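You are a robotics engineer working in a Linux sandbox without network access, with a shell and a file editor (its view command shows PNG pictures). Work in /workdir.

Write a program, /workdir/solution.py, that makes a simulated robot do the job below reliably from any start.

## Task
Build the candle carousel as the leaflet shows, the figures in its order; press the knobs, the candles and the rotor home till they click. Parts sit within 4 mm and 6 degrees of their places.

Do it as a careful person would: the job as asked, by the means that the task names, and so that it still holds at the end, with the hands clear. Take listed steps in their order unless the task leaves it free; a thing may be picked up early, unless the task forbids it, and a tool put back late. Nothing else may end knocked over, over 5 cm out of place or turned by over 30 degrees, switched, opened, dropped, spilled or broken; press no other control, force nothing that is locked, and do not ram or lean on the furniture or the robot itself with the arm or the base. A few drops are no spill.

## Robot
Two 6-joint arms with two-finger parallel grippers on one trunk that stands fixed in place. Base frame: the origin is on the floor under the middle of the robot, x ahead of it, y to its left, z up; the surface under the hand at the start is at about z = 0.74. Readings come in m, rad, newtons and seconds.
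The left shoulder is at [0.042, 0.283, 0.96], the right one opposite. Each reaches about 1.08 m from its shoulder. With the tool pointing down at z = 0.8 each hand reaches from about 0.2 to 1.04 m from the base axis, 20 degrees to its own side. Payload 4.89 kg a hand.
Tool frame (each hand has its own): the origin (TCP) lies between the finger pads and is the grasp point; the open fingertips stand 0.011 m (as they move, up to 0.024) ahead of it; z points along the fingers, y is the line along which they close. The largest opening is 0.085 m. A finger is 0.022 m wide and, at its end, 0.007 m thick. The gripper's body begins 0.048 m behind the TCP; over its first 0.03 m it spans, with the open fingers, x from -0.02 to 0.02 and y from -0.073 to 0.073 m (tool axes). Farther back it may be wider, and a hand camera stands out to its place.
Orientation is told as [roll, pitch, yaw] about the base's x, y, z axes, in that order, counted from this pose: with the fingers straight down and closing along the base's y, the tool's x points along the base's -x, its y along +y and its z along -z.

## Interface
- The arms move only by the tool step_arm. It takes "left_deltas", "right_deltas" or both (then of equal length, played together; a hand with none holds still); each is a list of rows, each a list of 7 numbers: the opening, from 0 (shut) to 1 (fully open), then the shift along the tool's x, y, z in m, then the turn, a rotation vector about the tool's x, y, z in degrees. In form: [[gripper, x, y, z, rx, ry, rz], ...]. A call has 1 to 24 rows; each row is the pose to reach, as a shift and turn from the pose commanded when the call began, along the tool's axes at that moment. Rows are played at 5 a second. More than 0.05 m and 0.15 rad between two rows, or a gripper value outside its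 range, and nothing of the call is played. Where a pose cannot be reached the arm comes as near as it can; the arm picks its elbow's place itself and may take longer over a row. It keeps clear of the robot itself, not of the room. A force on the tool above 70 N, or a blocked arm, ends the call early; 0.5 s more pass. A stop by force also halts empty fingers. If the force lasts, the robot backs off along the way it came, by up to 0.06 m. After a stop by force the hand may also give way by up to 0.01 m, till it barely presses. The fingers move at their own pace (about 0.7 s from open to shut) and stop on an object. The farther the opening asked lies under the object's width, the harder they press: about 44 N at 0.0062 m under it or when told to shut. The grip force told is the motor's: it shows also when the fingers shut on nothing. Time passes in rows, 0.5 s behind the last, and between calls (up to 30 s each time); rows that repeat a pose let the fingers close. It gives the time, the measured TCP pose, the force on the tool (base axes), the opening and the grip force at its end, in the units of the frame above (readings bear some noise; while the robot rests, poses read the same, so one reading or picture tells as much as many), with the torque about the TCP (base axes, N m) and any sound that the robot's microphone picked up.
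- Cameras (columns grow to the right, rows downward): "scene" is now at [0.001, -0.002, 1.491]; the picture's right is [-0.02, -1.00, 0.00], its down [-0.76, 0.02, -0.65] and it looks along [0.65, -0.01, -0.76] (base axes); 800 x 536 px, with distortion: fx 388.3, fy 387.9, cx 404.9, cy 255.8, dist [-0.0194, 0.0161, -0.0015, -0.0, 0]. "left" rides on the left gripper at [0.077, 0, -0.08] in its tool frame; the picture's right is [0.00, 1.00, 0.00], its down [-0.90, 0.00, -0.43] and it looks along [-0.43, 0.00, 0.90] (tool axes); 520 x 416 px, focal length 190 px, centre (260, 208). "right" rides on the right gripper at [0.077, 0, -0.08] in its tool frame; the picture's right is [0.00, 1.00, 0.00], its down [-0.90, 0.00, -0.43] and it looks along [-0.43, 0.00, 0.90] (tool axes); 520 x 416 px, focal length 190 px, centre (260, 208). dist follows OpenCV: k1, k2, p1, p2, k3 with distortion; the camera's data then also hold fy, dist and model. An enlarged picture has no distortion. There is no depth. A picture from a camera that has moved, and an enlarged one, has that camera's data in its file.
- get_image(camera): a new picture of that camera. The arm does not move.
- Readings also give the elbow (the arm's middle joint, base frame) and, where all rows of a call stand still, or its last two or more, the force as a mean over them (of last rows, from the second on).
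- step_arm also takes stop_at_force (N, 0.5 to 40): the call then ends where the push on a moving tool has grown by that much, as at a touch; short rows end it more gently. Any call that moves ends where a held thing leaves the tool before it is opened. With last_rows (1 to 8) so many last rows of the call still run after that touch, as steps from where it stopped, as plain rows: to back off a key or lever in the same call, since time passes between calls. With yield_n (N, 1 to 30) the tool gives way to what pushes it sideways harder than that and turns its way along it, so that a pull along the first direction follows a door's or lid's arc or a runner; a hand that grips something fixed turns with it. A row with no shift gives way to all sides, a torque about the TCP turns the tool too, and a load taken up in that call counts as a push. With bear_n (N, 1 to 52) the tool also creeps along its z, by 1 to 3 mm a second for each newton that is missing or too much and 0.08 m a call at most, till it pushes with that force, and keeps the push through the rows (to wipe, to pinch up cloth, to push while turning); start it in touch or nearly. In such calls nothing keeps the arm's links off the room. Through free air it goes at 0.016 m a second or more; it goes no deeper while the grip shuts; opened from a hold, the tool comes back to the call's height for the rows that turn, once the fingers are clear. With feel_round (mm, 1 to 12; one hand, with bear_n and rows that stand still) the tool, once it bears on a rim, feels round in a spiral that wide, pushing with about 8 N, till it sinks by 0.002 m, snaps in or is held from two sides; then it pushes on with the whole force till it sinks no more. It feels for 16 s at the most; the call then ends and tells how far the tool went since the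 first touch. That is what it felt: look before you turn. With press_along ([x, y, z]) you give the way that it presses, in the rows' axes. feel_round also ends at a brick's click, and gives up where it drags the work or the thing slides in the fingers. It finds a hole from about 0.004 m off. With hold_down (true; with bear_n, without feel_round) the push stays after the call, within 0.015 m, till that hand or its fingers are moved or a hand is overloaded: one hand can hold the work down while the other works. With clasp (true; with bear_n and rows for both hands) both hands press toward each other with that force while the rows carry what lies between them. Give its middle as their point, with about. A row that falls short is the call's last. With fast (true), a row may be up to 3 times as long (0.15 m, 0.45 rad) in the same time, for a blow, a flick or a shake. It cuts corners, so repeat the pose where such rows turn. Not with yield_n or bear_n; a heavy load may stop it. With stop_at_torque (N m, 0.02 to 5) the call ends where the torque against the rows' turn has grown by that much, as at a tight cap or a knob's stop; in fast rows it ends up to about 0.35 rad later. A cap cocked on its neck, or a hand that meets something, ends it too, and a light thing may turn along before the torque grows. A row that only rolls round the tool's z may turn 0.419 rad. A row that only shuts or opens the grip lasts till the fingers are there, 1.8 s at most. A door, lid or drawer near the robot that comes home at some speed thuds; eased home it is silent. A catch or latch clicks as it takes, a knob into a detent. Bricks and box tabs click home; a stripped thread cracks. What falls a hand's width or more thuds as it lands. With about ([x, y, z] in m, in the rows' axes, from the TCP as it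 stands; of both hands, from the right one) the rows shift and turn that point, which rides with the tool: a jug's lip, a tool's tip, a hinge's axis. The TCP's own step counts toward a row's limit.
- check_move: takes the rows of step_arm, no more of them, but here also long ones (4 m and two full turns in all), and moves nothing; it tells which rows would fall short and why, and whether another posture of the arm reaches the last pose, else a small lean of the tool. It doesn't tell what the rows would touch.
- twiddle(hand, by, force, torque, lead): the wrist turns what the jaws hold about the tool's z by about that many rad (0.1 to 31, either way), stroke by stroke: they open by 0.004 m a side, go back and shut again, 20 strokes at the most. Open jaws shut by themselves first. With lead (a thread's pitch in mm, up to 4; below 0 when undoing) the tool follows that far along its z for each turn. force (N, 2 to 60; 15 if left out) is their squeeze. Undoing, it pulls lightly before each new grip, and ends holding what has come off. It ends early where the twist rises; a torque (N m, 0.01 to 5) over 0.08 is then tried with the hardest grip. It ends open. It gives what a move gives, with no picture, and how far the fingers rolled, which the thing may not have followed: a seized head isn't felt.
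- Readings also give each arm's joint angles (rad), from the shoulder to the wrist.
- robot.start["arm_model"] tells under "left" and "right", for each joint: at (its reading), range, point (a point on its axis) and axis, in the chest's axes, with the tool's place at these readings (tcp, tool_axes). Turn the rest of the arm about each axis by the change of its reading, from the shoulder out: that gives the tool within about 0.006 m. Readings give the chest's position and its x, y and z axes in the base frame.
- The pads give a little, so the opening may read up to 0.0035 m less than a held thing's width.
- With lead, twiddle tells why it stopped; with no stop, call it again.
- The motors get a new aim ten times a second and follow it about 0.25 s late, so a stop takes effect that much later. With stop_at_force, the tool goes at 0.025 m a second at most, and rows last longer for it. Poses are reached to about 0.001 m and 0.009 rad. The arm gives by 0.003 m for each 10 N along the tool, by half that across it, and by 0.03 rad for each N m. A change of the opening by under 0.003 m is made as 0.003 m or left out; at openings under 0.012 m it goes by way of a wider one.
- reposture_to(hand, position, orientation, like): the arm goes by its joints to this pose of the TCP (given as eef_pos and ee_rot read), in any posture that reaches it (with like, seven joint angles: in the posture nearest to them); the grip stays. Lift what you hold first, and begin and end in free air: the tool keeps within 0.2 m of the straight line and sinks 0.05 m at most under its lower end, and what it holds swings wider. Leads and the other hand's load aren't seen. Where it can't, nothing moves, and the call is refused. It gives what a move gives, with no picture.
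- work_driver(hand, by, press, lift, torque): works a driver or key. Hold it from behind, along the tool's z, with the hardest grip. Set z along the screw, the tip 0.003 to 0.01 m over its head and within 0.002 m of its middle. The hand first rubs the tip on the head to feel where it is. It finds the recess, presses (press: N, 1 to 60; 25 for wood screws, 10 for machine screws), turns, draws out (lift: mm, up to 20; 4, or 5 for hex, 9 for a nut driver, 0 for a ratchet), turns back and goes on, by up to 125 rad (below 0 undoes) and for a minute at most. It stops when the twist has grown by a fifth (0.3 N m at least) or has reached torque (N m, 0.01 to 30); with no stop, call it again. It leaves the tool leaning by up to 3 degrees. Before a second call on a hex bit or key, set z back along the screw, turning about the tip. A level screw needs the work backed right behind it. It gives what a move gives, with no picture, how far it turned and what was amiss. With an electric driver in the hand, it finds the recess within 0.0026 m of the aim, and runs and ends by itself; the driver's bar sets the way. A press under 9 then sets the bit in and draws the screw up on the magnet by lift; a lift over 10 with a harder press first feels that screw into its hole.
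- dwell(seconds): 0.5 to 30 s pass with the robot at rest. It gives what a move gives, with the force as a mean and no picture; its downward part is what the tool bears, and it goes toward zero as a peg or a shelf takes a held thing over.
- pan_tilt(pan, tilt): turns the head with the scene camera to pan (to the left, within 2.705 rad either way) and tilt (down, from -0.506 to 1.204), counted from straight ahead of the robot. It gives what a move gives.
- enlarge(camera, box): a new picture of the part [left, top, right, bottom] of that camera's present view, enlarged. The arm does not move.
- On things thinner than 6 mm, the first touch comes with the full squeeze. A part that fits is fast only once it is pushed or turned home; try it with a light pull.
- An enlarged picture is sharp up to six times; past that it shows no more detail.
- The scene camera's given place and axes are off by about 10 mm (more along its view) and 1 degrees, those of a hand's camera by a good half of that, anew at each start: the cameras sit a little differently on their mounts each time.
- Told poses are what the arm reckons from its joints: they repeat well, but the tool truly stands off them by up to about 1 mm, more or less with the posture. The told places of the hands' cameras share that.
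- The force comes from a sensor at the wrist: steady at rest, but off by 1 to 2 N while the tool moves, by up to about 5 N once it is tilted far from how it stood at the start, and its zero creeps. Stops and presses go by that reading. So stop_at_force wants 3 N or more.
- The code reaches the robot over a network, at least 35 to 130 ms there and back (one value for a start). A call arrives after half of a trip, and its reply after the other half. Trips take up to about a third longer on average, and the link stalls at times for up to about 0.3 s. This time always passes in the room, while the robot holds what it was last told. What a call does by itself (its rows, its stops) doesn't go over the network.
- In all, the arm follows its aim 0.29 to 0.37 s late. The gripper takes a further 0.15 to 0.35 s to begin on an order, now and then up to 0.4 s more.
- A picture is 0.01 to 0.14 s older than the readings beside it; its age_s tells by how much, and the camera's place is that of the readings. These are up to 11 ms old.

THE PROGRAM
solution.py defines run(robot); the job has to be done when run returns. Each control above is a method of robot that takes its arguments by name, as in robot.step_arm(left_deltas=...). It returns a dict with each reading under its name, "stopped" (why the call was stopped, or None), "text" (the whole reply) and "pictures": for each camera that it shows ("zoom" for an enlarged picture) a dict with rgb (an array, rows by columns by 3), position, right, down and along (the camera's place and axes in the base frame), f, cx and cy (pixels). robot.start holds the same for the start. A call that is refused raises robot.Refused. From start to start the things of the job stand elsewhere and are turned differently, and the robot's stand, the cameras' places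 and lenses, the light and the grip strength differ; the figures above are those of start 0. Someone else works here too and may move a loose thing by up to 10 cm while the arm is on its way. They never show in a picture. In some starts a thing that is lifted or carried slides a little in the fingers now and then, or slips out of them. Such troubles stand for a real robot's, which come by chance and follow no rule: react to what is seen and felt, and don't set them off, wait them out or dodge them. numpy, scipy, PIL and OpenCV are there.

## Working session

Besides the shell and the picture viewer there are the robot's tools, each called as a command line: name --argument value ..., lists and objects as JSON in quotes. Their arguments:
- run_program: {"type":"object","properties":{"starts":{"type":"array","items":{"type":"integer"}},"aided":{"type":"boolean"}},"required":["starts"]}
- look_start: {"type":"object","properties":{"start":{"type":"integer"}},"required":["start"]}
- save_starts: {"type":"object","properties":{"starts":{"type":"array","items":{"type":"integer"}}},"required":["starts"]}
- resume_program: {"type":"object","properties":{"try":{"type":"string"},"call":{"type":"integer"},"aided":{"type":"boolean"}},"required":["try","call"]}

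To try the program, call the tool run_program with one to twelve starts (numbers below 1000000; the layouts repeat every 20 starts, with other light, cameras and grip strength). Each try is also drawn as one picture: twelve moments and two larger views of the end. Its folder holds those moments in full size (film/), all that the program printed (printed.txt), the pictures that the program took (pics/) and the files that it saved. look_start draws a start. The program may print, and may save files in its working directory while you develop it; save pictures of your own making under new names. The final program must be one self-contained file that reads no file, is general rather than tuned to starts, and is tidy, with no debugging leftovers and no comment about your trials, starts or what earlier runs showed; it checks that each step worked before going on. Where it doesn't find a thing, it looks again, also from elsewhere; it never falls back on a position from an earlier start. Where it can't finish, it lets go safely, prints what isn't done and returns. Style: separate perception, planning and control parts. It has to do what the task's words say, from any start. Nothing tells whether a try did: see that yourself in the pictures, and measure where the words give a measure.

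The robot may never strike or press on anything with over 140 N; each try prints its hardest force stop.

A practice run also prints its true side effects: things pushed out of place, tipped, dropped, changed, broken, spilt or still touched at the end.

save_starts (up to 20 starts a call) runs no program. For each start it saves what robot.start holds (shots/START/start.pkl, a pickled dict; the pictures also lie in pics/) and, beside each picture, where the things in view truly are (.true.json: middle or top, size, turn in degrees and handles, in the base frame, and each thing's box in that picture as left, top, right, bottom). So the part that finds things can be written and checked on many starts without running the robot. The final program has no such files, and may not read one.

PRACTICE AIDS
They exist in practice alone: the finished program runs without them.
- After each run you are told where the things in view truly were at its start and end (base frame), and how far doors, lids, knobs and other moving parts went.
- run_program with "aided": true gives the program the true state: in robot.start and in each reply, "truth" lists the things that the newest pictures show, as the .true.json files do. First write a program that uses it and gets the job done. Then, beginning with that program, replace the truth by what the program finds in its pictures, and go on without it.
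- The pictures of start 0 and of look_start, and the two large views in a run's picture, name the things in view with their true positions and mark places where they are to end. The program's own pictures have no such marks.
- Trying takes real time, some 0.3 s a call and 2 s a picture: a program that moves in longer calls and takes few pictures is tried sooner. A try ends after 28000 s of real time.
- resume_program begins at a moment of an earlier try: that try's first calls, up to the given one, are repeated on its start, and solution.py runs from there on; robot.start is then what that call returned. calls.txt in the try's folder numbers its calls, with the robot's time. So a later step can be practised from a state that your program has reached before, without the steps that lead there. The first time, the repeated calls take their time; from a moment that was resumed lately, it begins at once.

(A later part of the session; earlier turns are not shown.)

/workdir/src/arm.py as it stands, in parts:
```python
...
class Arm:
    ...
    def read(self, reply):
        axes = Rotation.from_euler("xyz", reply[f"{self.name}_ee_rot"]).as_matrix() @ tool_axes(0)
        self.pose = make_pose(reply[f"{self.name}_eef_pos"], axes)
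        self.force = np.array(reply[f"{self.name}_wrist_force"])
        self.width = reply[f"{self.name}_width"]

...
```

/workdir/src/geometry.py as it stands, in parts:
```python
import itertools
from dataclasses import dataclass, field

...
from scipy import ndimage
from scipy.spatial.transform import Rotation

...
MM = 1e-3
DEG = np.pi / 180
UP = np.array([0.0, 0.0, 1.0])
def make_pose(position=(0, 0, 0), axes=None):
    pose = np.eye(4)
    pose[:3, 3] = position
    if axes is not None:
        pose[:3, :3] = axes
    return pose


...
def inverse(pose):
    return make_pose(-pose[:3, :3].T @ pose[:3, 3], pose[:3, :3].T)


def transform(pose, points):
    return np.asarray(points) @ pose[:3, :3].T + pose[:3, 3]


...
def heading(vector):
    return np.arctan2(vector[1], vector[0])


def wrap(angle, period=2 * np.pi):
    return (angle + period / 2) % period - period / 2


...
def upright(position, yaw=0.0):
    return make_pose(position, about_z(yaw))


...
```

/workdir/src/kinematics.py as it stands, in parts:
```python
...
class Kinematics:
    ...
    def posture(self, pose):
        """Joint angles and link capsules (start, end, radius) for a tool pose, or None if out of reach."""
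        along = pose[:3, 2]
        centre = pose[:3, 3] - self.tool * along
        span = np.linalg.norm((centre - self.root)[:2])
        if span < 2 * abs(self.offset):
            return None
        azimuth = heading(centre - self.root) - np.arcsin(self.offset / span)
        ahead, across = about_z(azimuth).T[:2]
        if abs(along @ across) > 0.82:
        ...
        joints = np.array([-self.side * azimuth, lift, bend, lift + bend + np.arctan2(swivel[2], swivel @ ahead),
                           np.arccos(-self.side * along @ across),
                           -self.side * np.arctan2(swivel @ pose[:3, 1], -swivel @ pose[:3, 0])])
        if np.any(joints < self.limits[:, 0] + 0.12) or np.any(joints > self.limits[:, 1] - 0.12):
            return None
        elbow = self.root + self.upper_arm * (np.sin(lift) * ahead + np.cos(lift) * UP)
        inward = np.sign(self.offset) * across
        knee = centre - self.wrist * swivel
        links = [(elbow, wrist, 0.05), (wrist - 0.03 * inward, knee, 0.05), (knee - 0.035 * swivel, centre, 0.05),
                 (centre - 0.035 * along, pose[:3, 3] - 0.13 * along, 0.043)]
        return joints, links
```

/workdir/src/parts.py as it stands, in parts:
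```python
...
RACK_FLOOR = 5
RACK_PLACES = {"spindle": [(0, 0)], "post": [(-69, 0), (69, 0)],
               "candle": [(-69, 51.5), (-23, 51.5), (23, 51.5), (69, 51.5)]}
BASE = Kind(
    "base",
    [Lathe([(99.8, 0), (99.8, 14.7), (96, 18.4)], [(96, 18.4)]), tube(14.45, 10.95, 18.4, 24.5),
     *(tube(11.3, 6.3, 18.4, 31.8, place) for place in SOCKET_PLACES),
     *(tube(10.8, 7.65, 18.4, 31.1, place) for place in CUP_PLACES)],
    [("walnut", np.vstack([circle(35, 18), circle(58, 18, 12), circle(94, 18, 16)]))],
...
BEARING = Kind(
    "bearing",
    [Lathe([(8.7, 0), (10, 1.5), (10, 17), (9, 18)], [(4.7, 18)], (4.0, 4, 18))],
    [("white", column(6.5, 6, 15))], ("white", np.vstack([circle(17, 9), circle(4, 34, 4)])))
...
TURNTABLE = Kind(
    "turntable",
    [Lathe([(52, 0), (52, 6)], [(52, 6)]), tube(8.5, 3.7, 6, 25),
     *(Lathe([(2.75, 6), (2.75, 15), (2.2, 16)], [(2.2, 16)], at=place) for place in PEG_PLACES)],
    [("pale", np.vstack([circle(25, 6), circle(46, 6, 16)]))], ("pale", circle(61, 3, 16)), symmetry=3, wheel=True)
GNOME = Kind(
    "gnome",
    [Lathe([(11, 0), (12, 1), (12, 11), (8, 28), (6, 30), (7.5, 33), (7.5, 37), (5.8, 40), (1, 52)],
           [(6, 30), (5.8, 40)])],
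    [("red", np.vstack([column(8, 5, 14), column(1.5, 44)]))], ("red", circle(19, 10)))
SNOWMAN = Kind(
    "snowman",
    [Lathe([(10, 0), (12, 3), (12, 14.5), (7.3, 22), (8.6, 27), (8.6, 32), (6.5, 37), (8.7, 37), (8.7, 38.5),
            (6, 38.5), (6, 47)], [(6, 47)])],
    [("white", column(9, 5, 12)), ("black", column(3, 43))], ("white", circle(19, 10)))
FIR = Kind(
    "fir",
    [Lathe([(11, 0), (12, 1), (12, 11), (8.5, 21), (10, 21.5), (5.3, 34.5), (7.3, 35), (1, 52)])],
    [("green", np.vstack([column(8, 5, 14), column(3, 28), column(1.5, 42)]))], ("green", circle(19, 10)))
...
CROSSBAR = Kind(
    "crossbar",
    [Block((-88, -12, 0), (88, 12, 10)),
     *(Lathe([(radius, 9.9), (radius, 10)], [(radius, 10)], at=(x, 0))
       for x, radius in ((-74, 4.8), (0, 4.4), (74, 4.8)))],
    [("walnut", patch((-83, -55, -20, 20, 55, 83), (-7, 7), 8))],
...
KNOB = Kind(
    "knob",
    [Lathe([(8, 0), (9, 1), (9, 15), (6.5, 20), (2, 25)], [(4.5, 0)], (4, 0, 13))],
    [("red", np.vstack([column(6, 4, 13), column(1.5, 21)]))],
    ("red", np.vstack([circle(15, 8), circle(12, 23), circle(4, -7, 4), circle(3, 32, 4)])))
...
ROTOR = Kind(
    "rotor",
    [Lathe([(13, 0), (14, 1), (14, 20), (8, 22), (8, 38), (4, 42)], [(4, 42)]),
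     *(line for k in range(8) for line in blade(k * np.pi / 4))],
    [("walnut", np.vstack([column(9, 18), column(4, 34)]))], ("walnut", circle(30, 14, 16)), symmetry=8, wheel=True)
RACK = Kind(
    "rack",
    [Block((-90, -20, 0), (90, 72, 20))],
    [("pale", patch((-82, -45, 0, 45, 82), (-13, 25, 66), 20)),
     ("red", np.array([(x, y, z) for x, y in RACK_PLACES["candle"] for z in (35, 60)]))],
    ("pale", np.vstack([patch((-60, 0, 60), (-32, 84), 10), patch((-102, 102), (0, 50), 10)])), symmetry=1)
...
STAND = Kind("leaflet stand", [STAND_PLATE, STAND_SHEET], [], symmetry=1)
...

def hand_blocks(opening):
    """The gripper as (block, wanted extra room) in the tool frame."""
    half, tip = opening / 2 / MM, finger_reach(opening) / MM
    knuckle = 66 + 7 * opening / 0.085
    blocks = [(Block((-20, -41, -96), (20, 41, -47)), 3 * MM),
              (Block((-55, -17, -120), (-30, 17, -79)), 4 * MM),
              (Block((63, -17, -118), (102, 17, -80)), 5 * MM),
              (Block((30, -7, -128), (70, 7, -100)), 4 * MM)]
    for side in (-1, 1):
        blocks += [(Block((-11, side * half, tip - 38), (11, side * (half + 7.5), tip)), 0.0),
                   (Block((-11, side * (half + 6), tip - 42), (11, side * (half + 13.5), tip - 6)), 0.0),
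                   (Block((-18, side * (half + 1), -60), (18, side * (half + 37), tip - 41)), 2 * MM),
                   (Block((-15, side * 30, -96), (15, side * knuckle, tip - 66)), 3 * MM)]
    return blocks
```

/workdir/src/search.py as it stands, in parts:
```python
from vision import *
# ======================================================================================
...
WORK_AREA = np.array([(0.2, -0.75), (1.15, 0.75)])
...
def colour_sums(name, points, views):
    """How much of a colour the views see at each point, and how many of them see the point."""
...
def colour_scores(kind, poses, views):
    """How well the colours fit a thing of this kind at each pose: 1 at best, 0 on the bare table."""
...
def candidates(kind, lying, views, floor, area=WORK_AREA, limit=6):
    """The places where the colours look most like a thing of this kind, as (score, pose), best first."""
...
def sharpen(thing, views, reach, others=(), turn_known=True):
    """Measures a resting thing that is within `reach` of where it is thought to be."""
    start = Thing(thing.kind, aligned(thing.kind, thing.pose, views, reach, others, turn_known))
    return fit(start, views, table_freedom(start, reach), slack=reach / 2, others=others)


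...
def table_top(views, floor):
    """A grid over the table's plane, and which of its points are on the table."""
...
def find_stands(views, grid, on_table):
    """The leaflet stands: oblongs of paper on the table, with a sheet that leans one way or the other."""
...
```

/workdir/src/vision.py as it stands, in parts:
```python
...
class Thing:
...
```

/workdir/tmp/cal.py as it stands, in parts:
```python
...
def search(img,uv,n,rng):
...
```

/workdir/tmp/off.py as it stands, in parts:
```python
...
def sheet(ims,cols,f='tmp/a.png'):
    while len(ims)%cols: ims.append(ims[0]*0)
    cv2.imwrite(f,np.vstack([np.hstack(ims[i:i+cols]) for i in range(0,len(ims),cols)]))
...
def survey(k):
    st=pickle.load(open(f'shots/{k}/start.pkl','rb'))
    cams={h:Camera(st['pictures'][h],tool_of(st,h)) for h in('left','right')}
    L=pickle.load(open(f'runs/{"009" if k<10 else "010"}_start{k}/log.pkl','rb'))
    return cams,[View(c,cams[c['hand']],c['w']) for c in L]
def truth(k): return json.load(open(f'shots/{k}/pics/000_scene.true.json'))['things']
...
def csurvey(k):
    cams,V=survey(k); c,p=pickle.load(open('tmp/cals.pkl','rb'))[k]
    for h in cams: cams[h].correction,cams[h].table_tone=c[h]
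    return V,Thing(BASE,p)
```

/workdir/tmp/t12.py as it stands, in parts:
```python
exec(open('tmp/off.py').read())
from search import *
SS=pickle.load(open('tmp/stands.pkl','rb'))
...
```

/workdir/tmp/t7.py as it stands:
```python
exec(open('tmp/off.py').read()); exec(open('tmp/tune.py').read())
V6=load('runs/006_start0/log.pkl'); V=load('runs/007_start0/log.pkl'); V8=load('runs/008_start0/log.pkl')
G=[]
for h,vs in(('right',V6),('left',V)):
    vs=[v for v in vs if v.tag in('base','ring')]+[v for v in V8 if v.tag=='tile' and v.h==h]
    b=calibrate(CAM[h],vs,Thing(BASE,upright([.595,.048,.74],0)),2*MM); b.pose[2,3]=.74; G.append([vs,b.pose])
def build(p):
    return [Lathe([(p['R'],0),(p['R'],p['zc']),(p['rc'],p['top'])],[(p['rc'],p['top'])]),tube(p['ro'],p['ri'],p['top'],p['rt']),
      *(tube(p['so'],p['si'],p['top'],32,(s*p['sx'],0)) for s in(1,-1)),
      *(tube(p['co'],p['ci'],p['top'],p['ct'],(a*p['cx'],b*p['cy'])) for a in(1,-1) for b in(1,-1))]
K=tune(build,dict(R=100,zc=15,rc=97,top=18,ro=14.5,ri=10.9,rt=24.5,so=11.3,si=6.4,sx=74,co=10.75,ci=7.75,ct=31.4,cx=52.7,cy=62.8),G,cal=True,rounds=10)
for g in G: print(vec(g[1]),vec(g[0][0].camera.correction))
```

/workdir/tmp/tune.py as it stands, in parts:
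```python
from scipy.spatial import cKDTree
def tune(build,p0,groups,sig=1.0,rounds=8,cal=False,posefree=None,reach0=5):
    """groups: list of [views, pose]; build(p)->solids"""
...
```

```bash
cd /workdir
cat >> src/search.py <<'EOF'


def find_part(kind, views, floor, postures, area=WORK_AREA, others=(), tries=3):
    """The likeliest thing of this kind that rests on the table in one of the postures (lying or not)."""
    found = []
    for lying in postures:
        for _, rough in candidates(kind, lying, views, floor, area, tries):
            ends = (0, np.pi) if lying else (0,)
            middle = make_pose(transform(rough, kind.middle))
            for yaw in ends:
                pose = middle @ upright((0, 0, 0), yaw) @ inverse(middle) @ rough
                thing = sharpen(Thing(kind, pose), views, max(6 * MM, kind.radius / 7), others, turn_known=False)
                found.append((likeness(thing, views), thing))
    score, thing = max(found, key=lambda pair: pair[0], default=(0, None))
    return thing if score > 0.25 else None


def likeness(thing, views):
    return thing.quality * colour_scores(thing.kind, thing.pose[None], views)[0]


def find_clutter(views, grid, on_table):
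    """Points that fill whatever else stands on the table: no view sees the table's colour through them."""
    total, count = colour_sums("table", grid + UP * 3 * MM, views)
    covered = ndimage.binary_opening((total < 0.35 * count) & ndimage.binary_erosion(on_table, iterations=3))
    layer, points = grid[::2, ::2][covered[::2, ::2]] + UP * 3 * MM, [np.zeros((0, 3))]
    for _ in range(20):
        points.append(layer)
        layer = layer + UP * 15 * MM
        total, count = colour_sums("table", layer, views)
        layer = layer[total < 0.35 * count]
    return np.vstack([*points, *(each + UP * 12 * MM for each in points)])


class Scene:
    """What is known of the table: the base, the parts built onto it, the loose parts and the rest."""

    def __init__(self, base, views):
        self.base, self.floor = base, base.pose[2, 3]
        self.built, self.loose = [], []
        self.rack = None
        grid, on_table = table_top(views, self.floor)
        self.stands = find_stands(views, grid, on_table)
        self.mask(views, self.things)
        self.find_rack(views)
        for kind in (TURNTABLE, ROTOR, CROSSBAR, FIR, SNOWMAN, GNOME, BEARING, KNOB, KNOB):
            self.find_loose(kind, views, [kind is KNOB])
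        self.clutter = find_clutter(views, grid, on_table)

    @property
    def things(self):
        return [self.base, *self.built, *self.loose, *self.stands, *([self.rack] if self.rack else [])]

    def near(self, point, reach, *besides):
        return [thing for thing in self.things if thing not in besides
                and np.linalg.norm((thing.middle - point)[:2]) < reach + thing.kind.radius]

    @staticmethod
    def mask(views, things):
        for view, thing in itertools.product(views, things):
            view.mask(thing.kind.solids, thing.pose)

    def find_rack(self, views):
        self.rack = find_part(RACK, views, self.floor, [False], others=self.stands, tries=2)
        if self.rack:
            held = [Thing(kind, self.rack.pose @ upright(np.r_[place, RACK_FLOOR] * MM))
                    for kind in (SPINDLE, POST, CANDLE) for place in RACK_PLACES[kind.name]]
            self.loose += held
            self.mask(views, [self.rack, *held])

    def find_loose(self, kind, views, postures, area=WORK_AREA):
        part = find_part(kind, views, self.floor, postures, area, self.stands)
        if part:
            self.loose.append(part)
            self.mask(views, [part])
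        return part

    def move_base(self, pose):
        change = pose @ inverse(self.base.pose)
        for thing in (self.base, *self.built):
            thing.pose = change @ thing.pose
EOF
python - <<'EOF'
p='src/parts.py'; t=open(p).read()
t=t.replace('''def hand_blocks(opening):''','''@functools.lru_cache(64)
def hand_blocks(opening):''')
open(p,'w').write(t)
p='src/geometry.py'; t=open(p).read()
t=t.replace("import itertools\nfrom dataclasses import dataclass, field","import functools\nimport itertools\nfrom dataclasses import dataclass").replace("from scipy.spatial.transform","from scipy.spatial import cKDTree\nfrom scipy.spatial.transform")
open(p,'w').write(t)
p='src/kinematics.py'; t=open(p).read()
t=t.replace("from vision import *","from search import *")
t=t.replace('''        links = [(elbow, wrist, 0.05), (wrist - 0.03 * inward, knee, 0.05), (knee - 0.035 * swivel, centre, 0.05),
                 (centre - 0.035 * along, pose[:3, 3] - 0.13 * along, 0.043)]
        return joints, links''','''        links = [(elbow, wrist), (wrist - 0.03 * inward, knee), (knee - 0.035 * swivel, centre),
                 (centre - 0.035 * along, centre + 0.06 * along)]
        return joints, np.vstack([np.linspace(start, end, count) for (start, end), count in zip(links, (14, 7, 6, 4))])''')
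t=t.replace("Joint angles and link capsules (start, end, radius) for a tool pose, or None if out of reach.","Joint angles and points along the middle of the links for a tool pose, or None if out of reach.")
open(p,'w').write(t)
EOF
cat > tmp/t13.py <<'EOF'
exec(open('tmp/off.py').read())
from search import *
import multiprocessing as mp
def one(k):
    V,b=csurvey(k); tr=truth(k); t0=time.time()
    S=Scene(b,V); s=''
    for th in S.loose:
        T=[t for t in tr if t['name'].endswith(th.kind.name)]
        t=min(T,key=lambda t:np.linalg.norm((th.middle-t['centre'])[:2])); e=np.linalg.norm((th.middle-t['centre'])[:2])*1000
        if e>3.5 and not(th.kind is CANDLE and 44<e<49): s+=' %s %.1f'%(th.kind.name,e)
        if th.kind is KNOB: s+=' yaw %.0f'%wrap(heading(th.pose[:3,2])/DEG-t['yaw'],360)
    print(k,len(S.loose),len(S.clutter),'%.0f s'%(time.time()-t0),s,flush=True)
    return dict(base=S.base.pose,loose=[(t.kind.name,t.pose) for t in S.loose],stands=[t.pose for t in S.stands],rack=S.rack.pose,clutter=S.clutter)
with mp.Pool(2) as p: R=p.map(one,range(20),1)
pickle.dump(R,open('tmp/scenes.pkl','wb'))
ims=[]
for k,r in enumerate(R):
    im=np.zeros((280,420,3),np.uint8); px=lambda P:(np.clip((1.25-P[:,0])/.004,0,279).astype(int),np.clip((.84-P[:,1])/.004,0,419).astype(int))
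    KK={x.name:x for x in(BEARING,SPINDLE,TURNTABLE,GNOME,SNOWMAN,FIR,POST,CROSSBAR,KNOB,CANDLE,ROTOR)}
    for kind,p in [(BASE,r['base']),(RACK,r['rack'])]+[(STAND,p) for p in r['stands']]+[(KK[n],p) for n,p in r['loose']]: im[px(transform(p,kind.cloud))]=(0,160,0)
    C=r['clutter']; C=C[np.argsort(C[:,2])]
    for d in ([0,0,0],[.004,0,0],[0,.004,0],[.004,.004,0]): im[px(C+d)]=np.c_[np.clip((C[:,2]-.74)*1500,0,255),np.clip((C[:,2]-.74)*1500,0,255),C[:,2]*0+255]
    cv2.putText(im,str(k),(4,16),0,.6,(255,255,0),2); ims.append(im)
sheet(ims,5)
EOF
time python tmp/t13.py
```

```text
1 16 14624 27 s  yaw 6 yaw 46
0 16 16104 28 s  yaw -3 yaw 22
2 16 10536 24 s  yaw 8 yaw 6
3 16 15374 26 s  yaw 11 yaw -45
4 16 4760 24 s  yaw 2 yaw -2
5 16 14718 25 s  yaw -15 yaw 31
6 16 4484 22 s  yaw 23 yaw 6
7 16 14486 22 s  yaw 22 yaw -18
8 16 7538 21 s  yaw -7 yaw -42
9 16 14358 21 s  yaw 1 yaw 2
10 16 14884 21 s  yaw 11 yaw -28
11 16 4700 21 s  yaw 6 yaw -0
12 16 10594 20 s  yaw 17 yaw 8
13 16 15954 22 s  yaw 3 yaw -4
14 16 4134 20 s  yaw -29 yaw 12
15 16 14616 22 s  yaw -4 yaw 2
16 16 13460 22 s  yaw 1 yaw 2
17 16 10074 20 s  yaw 19 yaw -7
18 16 14774 21 s  yaw 2 yaw -3
19 16 13806 18 s  yaw -2 yaw 0
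real	3m45.586s
user	7m13.930s
sys	0m2.480s
```

View /workdir/tmp/a.png

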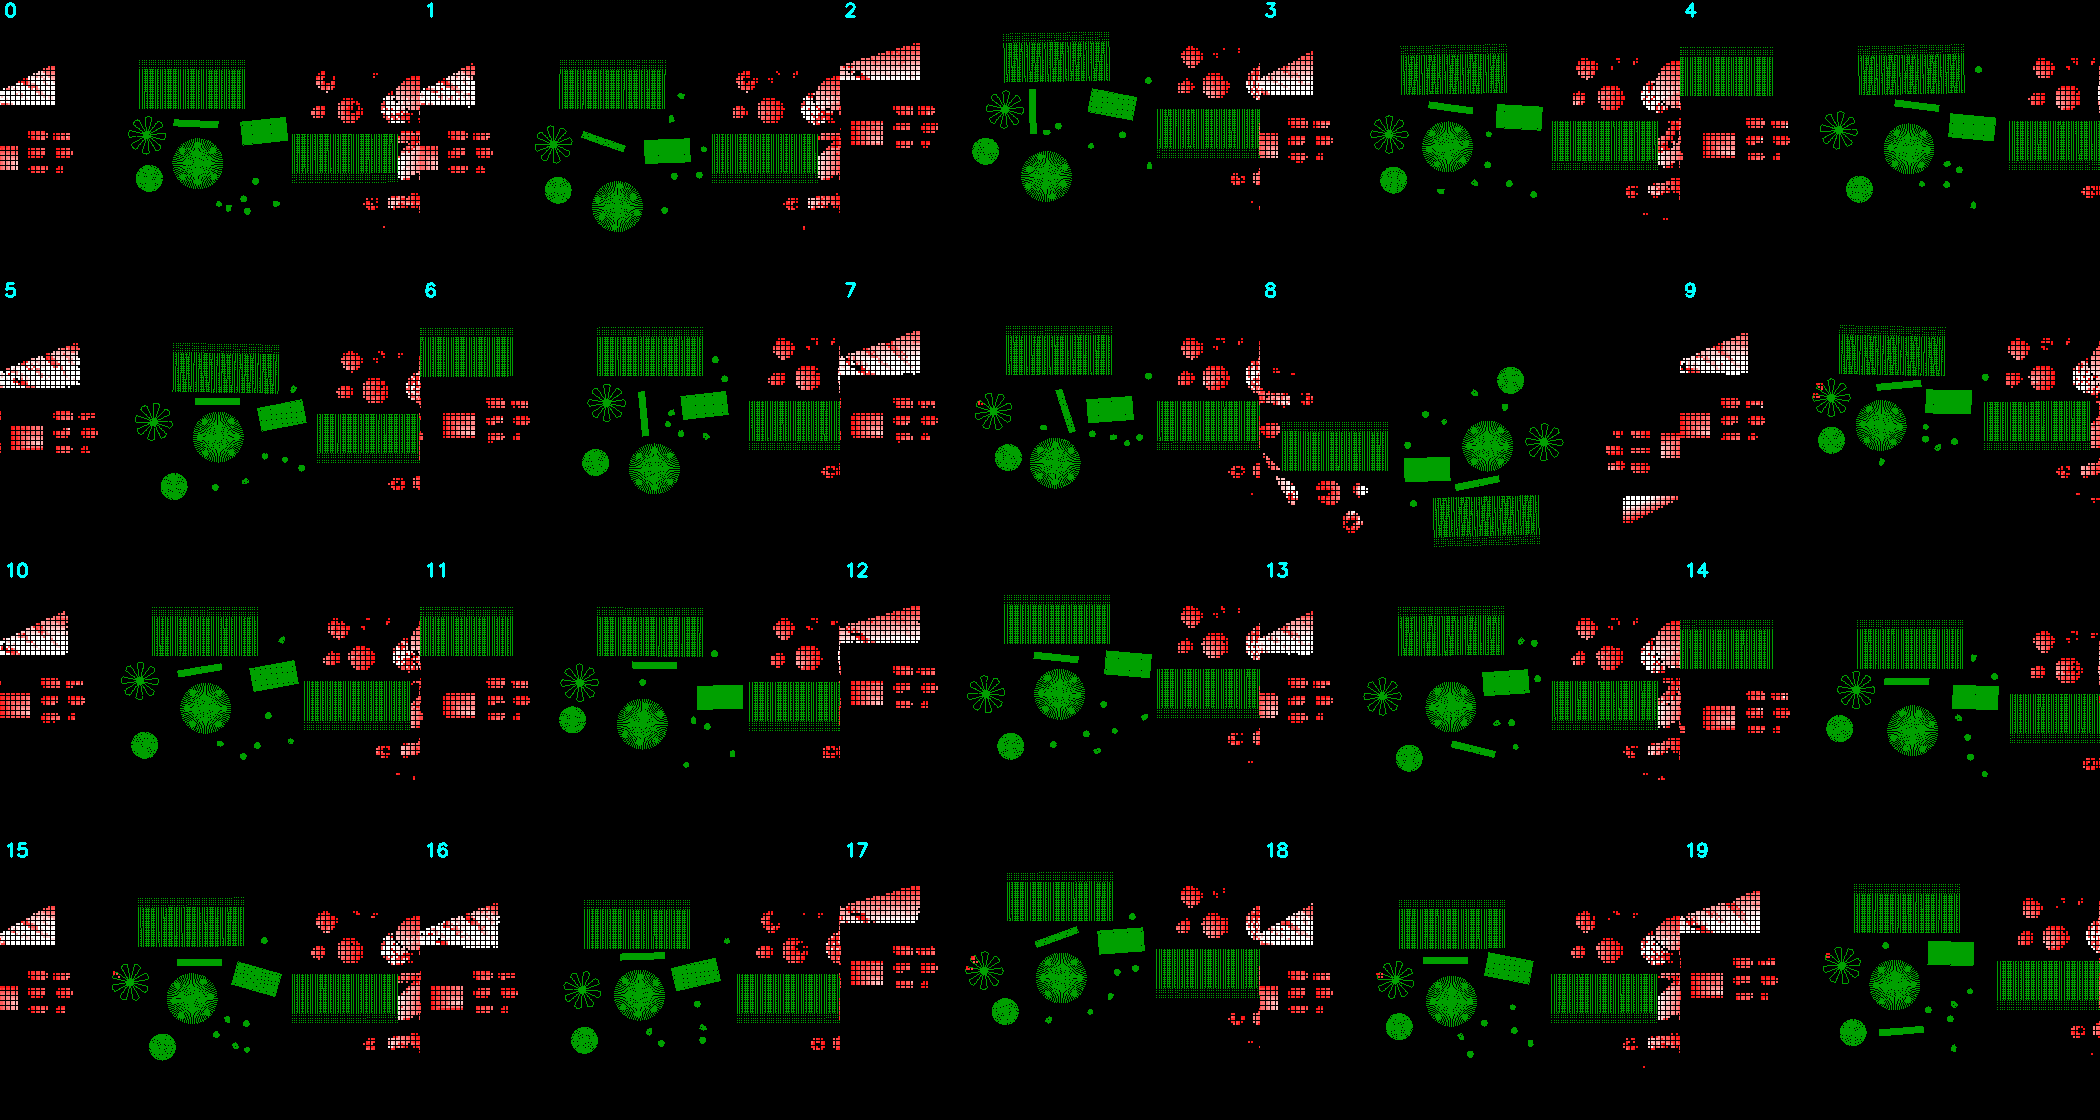

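```bash
cd /workdir && ls -la . src tmp runs && wc -l src/*.py && cat build.py
```

```text
.:
total 76
drwxr-xr-x  8 agent agent  4096 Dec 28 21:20 .
drwxr-xr-x 22 root  root   4096 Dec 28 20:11 ..
-rw-r--r--  1 agent agent   526 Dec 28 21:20 build.py
drwxr-xr-x  2 agent agent  4096 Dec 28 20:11 pics
drwxr-xr-x 40 agent agent  4096 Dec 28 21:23 runs
drwxr-xr-x 22 agent agent  4096 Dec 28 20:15 shots
-rw-r--r--  1 agent agent 36507 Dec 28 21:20 solution.py
drwxr-xr-x  2 agent agent  4096 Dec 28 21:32 src
drwxr-xr-x  3 agent agent  4096 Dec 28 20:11 start0
drwxr-xr-x  2 agent agent  4096 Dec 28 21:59 tmp

runs:
total 160
drwxr-xr-x 40 agent agent 4096 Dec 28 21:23 .
drwxr-xr-x  8 agent agent 4096 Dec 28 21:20 ..
drwxr-xr-x  3 agent agent 4096 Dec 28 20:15 002_start1
drwxr-xr-x  4 agent agent 4096 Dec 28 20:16 003_start0
drwxr-xr-x  4 agent agent 4096 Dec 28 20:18 004_start1
drwxr-xr-x  4 agent agent 4096 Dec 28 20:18 004_start10
drwxr-xr-x  4 agent agent 4096 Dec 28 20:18 004_start11
drwxr-xr-x  4 agent agent 4096 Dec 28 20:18 004_start12
drwxr-xr-x  4 agent agent 4096 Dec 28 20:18 004_start13
drwxr-xr-x  4 agent agent 4096 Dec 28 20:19 004_start2
drwxr-xr-x  4 agent agent 4096 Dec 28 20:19 004_start3
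drwxr-xr-x  4 agent agent 4096 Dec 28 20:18 004_start4
drwxr-xr-x  4 agent agent 4096 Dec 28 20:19 004_start5
drwxr-xr-x  4 agent agent 4096 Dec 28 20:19 004_start6
drwxr-xr-x  4 agent agent 4096 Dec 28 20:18 004_start7
drwxr-xr-x  4 agent agent 4096 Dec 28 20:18 004_start9
drwxr-xr-x  4 agent agent 4096 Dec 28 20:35 005_start0
drwxr-xr-x  4 agent agent 4096 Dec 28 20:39 006_start0
drwxr-xr-x  4 agent agent 4096 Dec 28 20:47 007_start0
drwxr-xr-x  4 agent agent 4096 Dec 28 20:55 008_start0
drwxr-xr-x  4 agent agent 4096 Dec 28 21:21 009_start0
drwxr-xr-x  4 agent agent 4096 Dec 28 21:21 009_start1
drwxr-xr-x  4 agent agent 4096 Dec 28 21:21 009_start2
drwxr-xr-x  4 agent agent 4096 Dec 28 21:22 009_start3
drwxr-xr-x  4 agent agent 4096 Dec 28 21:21 009_start4
drwxr-xr-x  4 agent agent 4096 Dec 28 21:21 009_start5
drwxr-xr-x  4 agent agent 4096 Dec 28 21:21 009_start6
drwxr-xr-x  4 agent agent 4096 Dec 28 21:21 009_start7
drwxr-xr-x  4 agent agent 4096 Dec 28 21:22 009_start8
drwxr-xr-x  4 agent agent 4096 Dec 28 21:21 009_start9
drwxr-xr-x  4 agent agent 4096 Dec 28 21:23 010_start10
drwxr-xr-x  4 agent agent 4096 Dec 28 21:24 010_start11
drwxr-xr-x  4 agent agent 4096 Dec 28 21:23 010_start12
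drwxr-xr-x  4 agent agent 4096 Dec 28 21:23 010_start13
drwxr-xr-x  4 agent agent 4096 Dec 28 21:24 010_start14
drwxr-xr-x  4 agent agent 4096 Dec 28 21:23 010_start15
drwxr-xr-x  4 agent agent 4096 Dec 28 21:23 010_start16
drwxr-xr-x  4 agent agent 4096 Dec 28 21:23 010_start17
drwxr-xr-x  4 agent agent 4096 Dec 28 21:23 010_start18
drwxr-xr-x  4 agent agent 4096 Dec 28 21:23 010_start19

src:
total 68
drwxr-xr-x 2 agent agent  4096 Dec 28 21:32 .
drwxr-xr-x 8 agent agent  4096 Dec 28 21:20 ..
-rw-r--r-- 1 agent agent  2914 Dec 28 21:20 arm.py
-rw-r--r-- 1 agent agent  2119 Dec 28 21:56 geometry.py
-rw-r--r-- 1 agent agent  2854 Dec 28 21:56 kinematics.py
-rw-r--r-- 1 agent agent  7358 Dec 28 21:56 parts.py
-rw-r--r-- 1 agent agent 12528 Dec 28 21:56 search.py
-rw-r--r-- 1 agent agent  7745 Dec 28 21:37 shapes.py
-rw-r--r-- 1 agent agent 14478 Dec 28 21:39 vision.py

tmp:
total 19964
drwxr-xr-x 2 agent agent    4096 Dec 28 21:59 .
drwxr-xr-x 8 agent agent    4096 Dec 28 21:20 ..
-rw-r--r-- 1 agent agent  325878 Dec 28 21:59 a.png
-rw-r--r-- 1 agent agent 1956023 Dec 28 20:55 b.png
-rw-r--r-- 1 agent agent    3564 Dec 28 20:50 cal.py
-rw-r--r-- 1 agent agent   11767 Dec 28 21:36 cals.pkl
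-rw-r--r-- 1 agent agent     363 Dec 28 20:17 cat.py
-rw-r--r-- 1 agent agent     857 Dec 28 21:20 e_survey.py
-rw-r--r-- 1 agent agent    2744 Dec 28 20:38 exlib.py
-rw-r--r-- 1 agent agent 2455676 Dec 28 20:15 m0.png
-rw-r--r-- 1 agent agent 2397497 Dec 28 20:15 m1.png
-rw-r--r-- 1 agent agent 2472310 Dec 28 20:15 m2.png
-rw-r--r-- 1 agent agent 2583783 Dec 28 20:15 m3.png
-rw-r--r-- 1 agent agent 2423818 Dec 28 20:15 m4.png
-rw-r--r-- 1 agent agent     381 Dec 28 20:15 mont.py
-rw-r--r-- 1 agent agent     176 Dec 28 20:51 mount_left.npy
-rw-r--r-- 1 agent agent     176 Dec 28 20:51 mount_right.npy
-rw-r--r-- 1 agent agent    2444 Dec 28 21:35 off.py
-rw-r--r-- 1 agent agent    1190 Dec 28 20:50 rect.py
-rw-r--r-- 1 agent agent 5687631 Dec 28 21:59 scenes.pkl
-rw-r--r-- 1 agent agent     522 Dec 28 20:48 show.py
-rw-r--r-- 1 agent agent    7282 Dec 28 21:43 stands.pkl
-rw-r--r-- 1 agent agent    1281 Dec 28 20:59 t1.py
-rw-r--r-- 1 agent agent     403 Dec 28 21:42 t10.py
-rw-r--r-- 1 agent agent     483 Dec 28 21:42 t11.py
-rw-r--r-- 1 agent agent    1925 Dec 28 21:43 t12.py
-rw-r--r-- 1 agent agent    1600 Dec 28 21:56 t13.py
-rw-r--r-- 1 agent agent     467 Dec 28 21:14 t2.py
-rw-r--r-- 1 agent agent    1009 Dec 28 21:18 t3.py
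-rw-r--r-- 1 agent agent     507 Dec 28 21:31 t4.py
-rw-r--r-- 1 agent agent     564 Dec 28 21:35 t5.py
-rw-r--r-- 1 agent agent     478 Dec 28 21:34 t6.py
-rw-r--r-- 1 agent agent     949 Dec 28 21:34 t7.py
-rw-r--r-- 1 agent agent     586 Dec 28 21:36 t8.py
-rw-r--r-- 1 agent agent     352 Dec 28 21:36 t9.py
-rw-r--r-- 1 agent agent    2392 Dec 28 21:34 tune.py
   65 src/arm.py
   84 src/geometry.py
   49 src/kinematics.py
  154 src/parts.py
  253 src/search.py
  155 src/shapes.py
  275 src/vision.py
 1035 total
"""python build.py [extra files...]: joins src/*.py (and dev files) into solution.py"""
import sys,re,os
ORDER=['geometry','shapes','parts','vision','search','kinematics','planner','arm','skills','job']
out=[]
for f in [f'src/{m}.py' for m in ORDER]+sys.argv[1:]:
    if not os.path.exists(f): continue
    t=open(f).read()
    t=re.sub(r'^from (%s) import \*\n'%'|'.join(ORDER),'',t,flags=re.M)
    out.append(t.strip('\n')+'\n')
open('solution.py','w').write('\n\n'.join(out))
print(sum(o.count('\n') for o in out),'lines')
```

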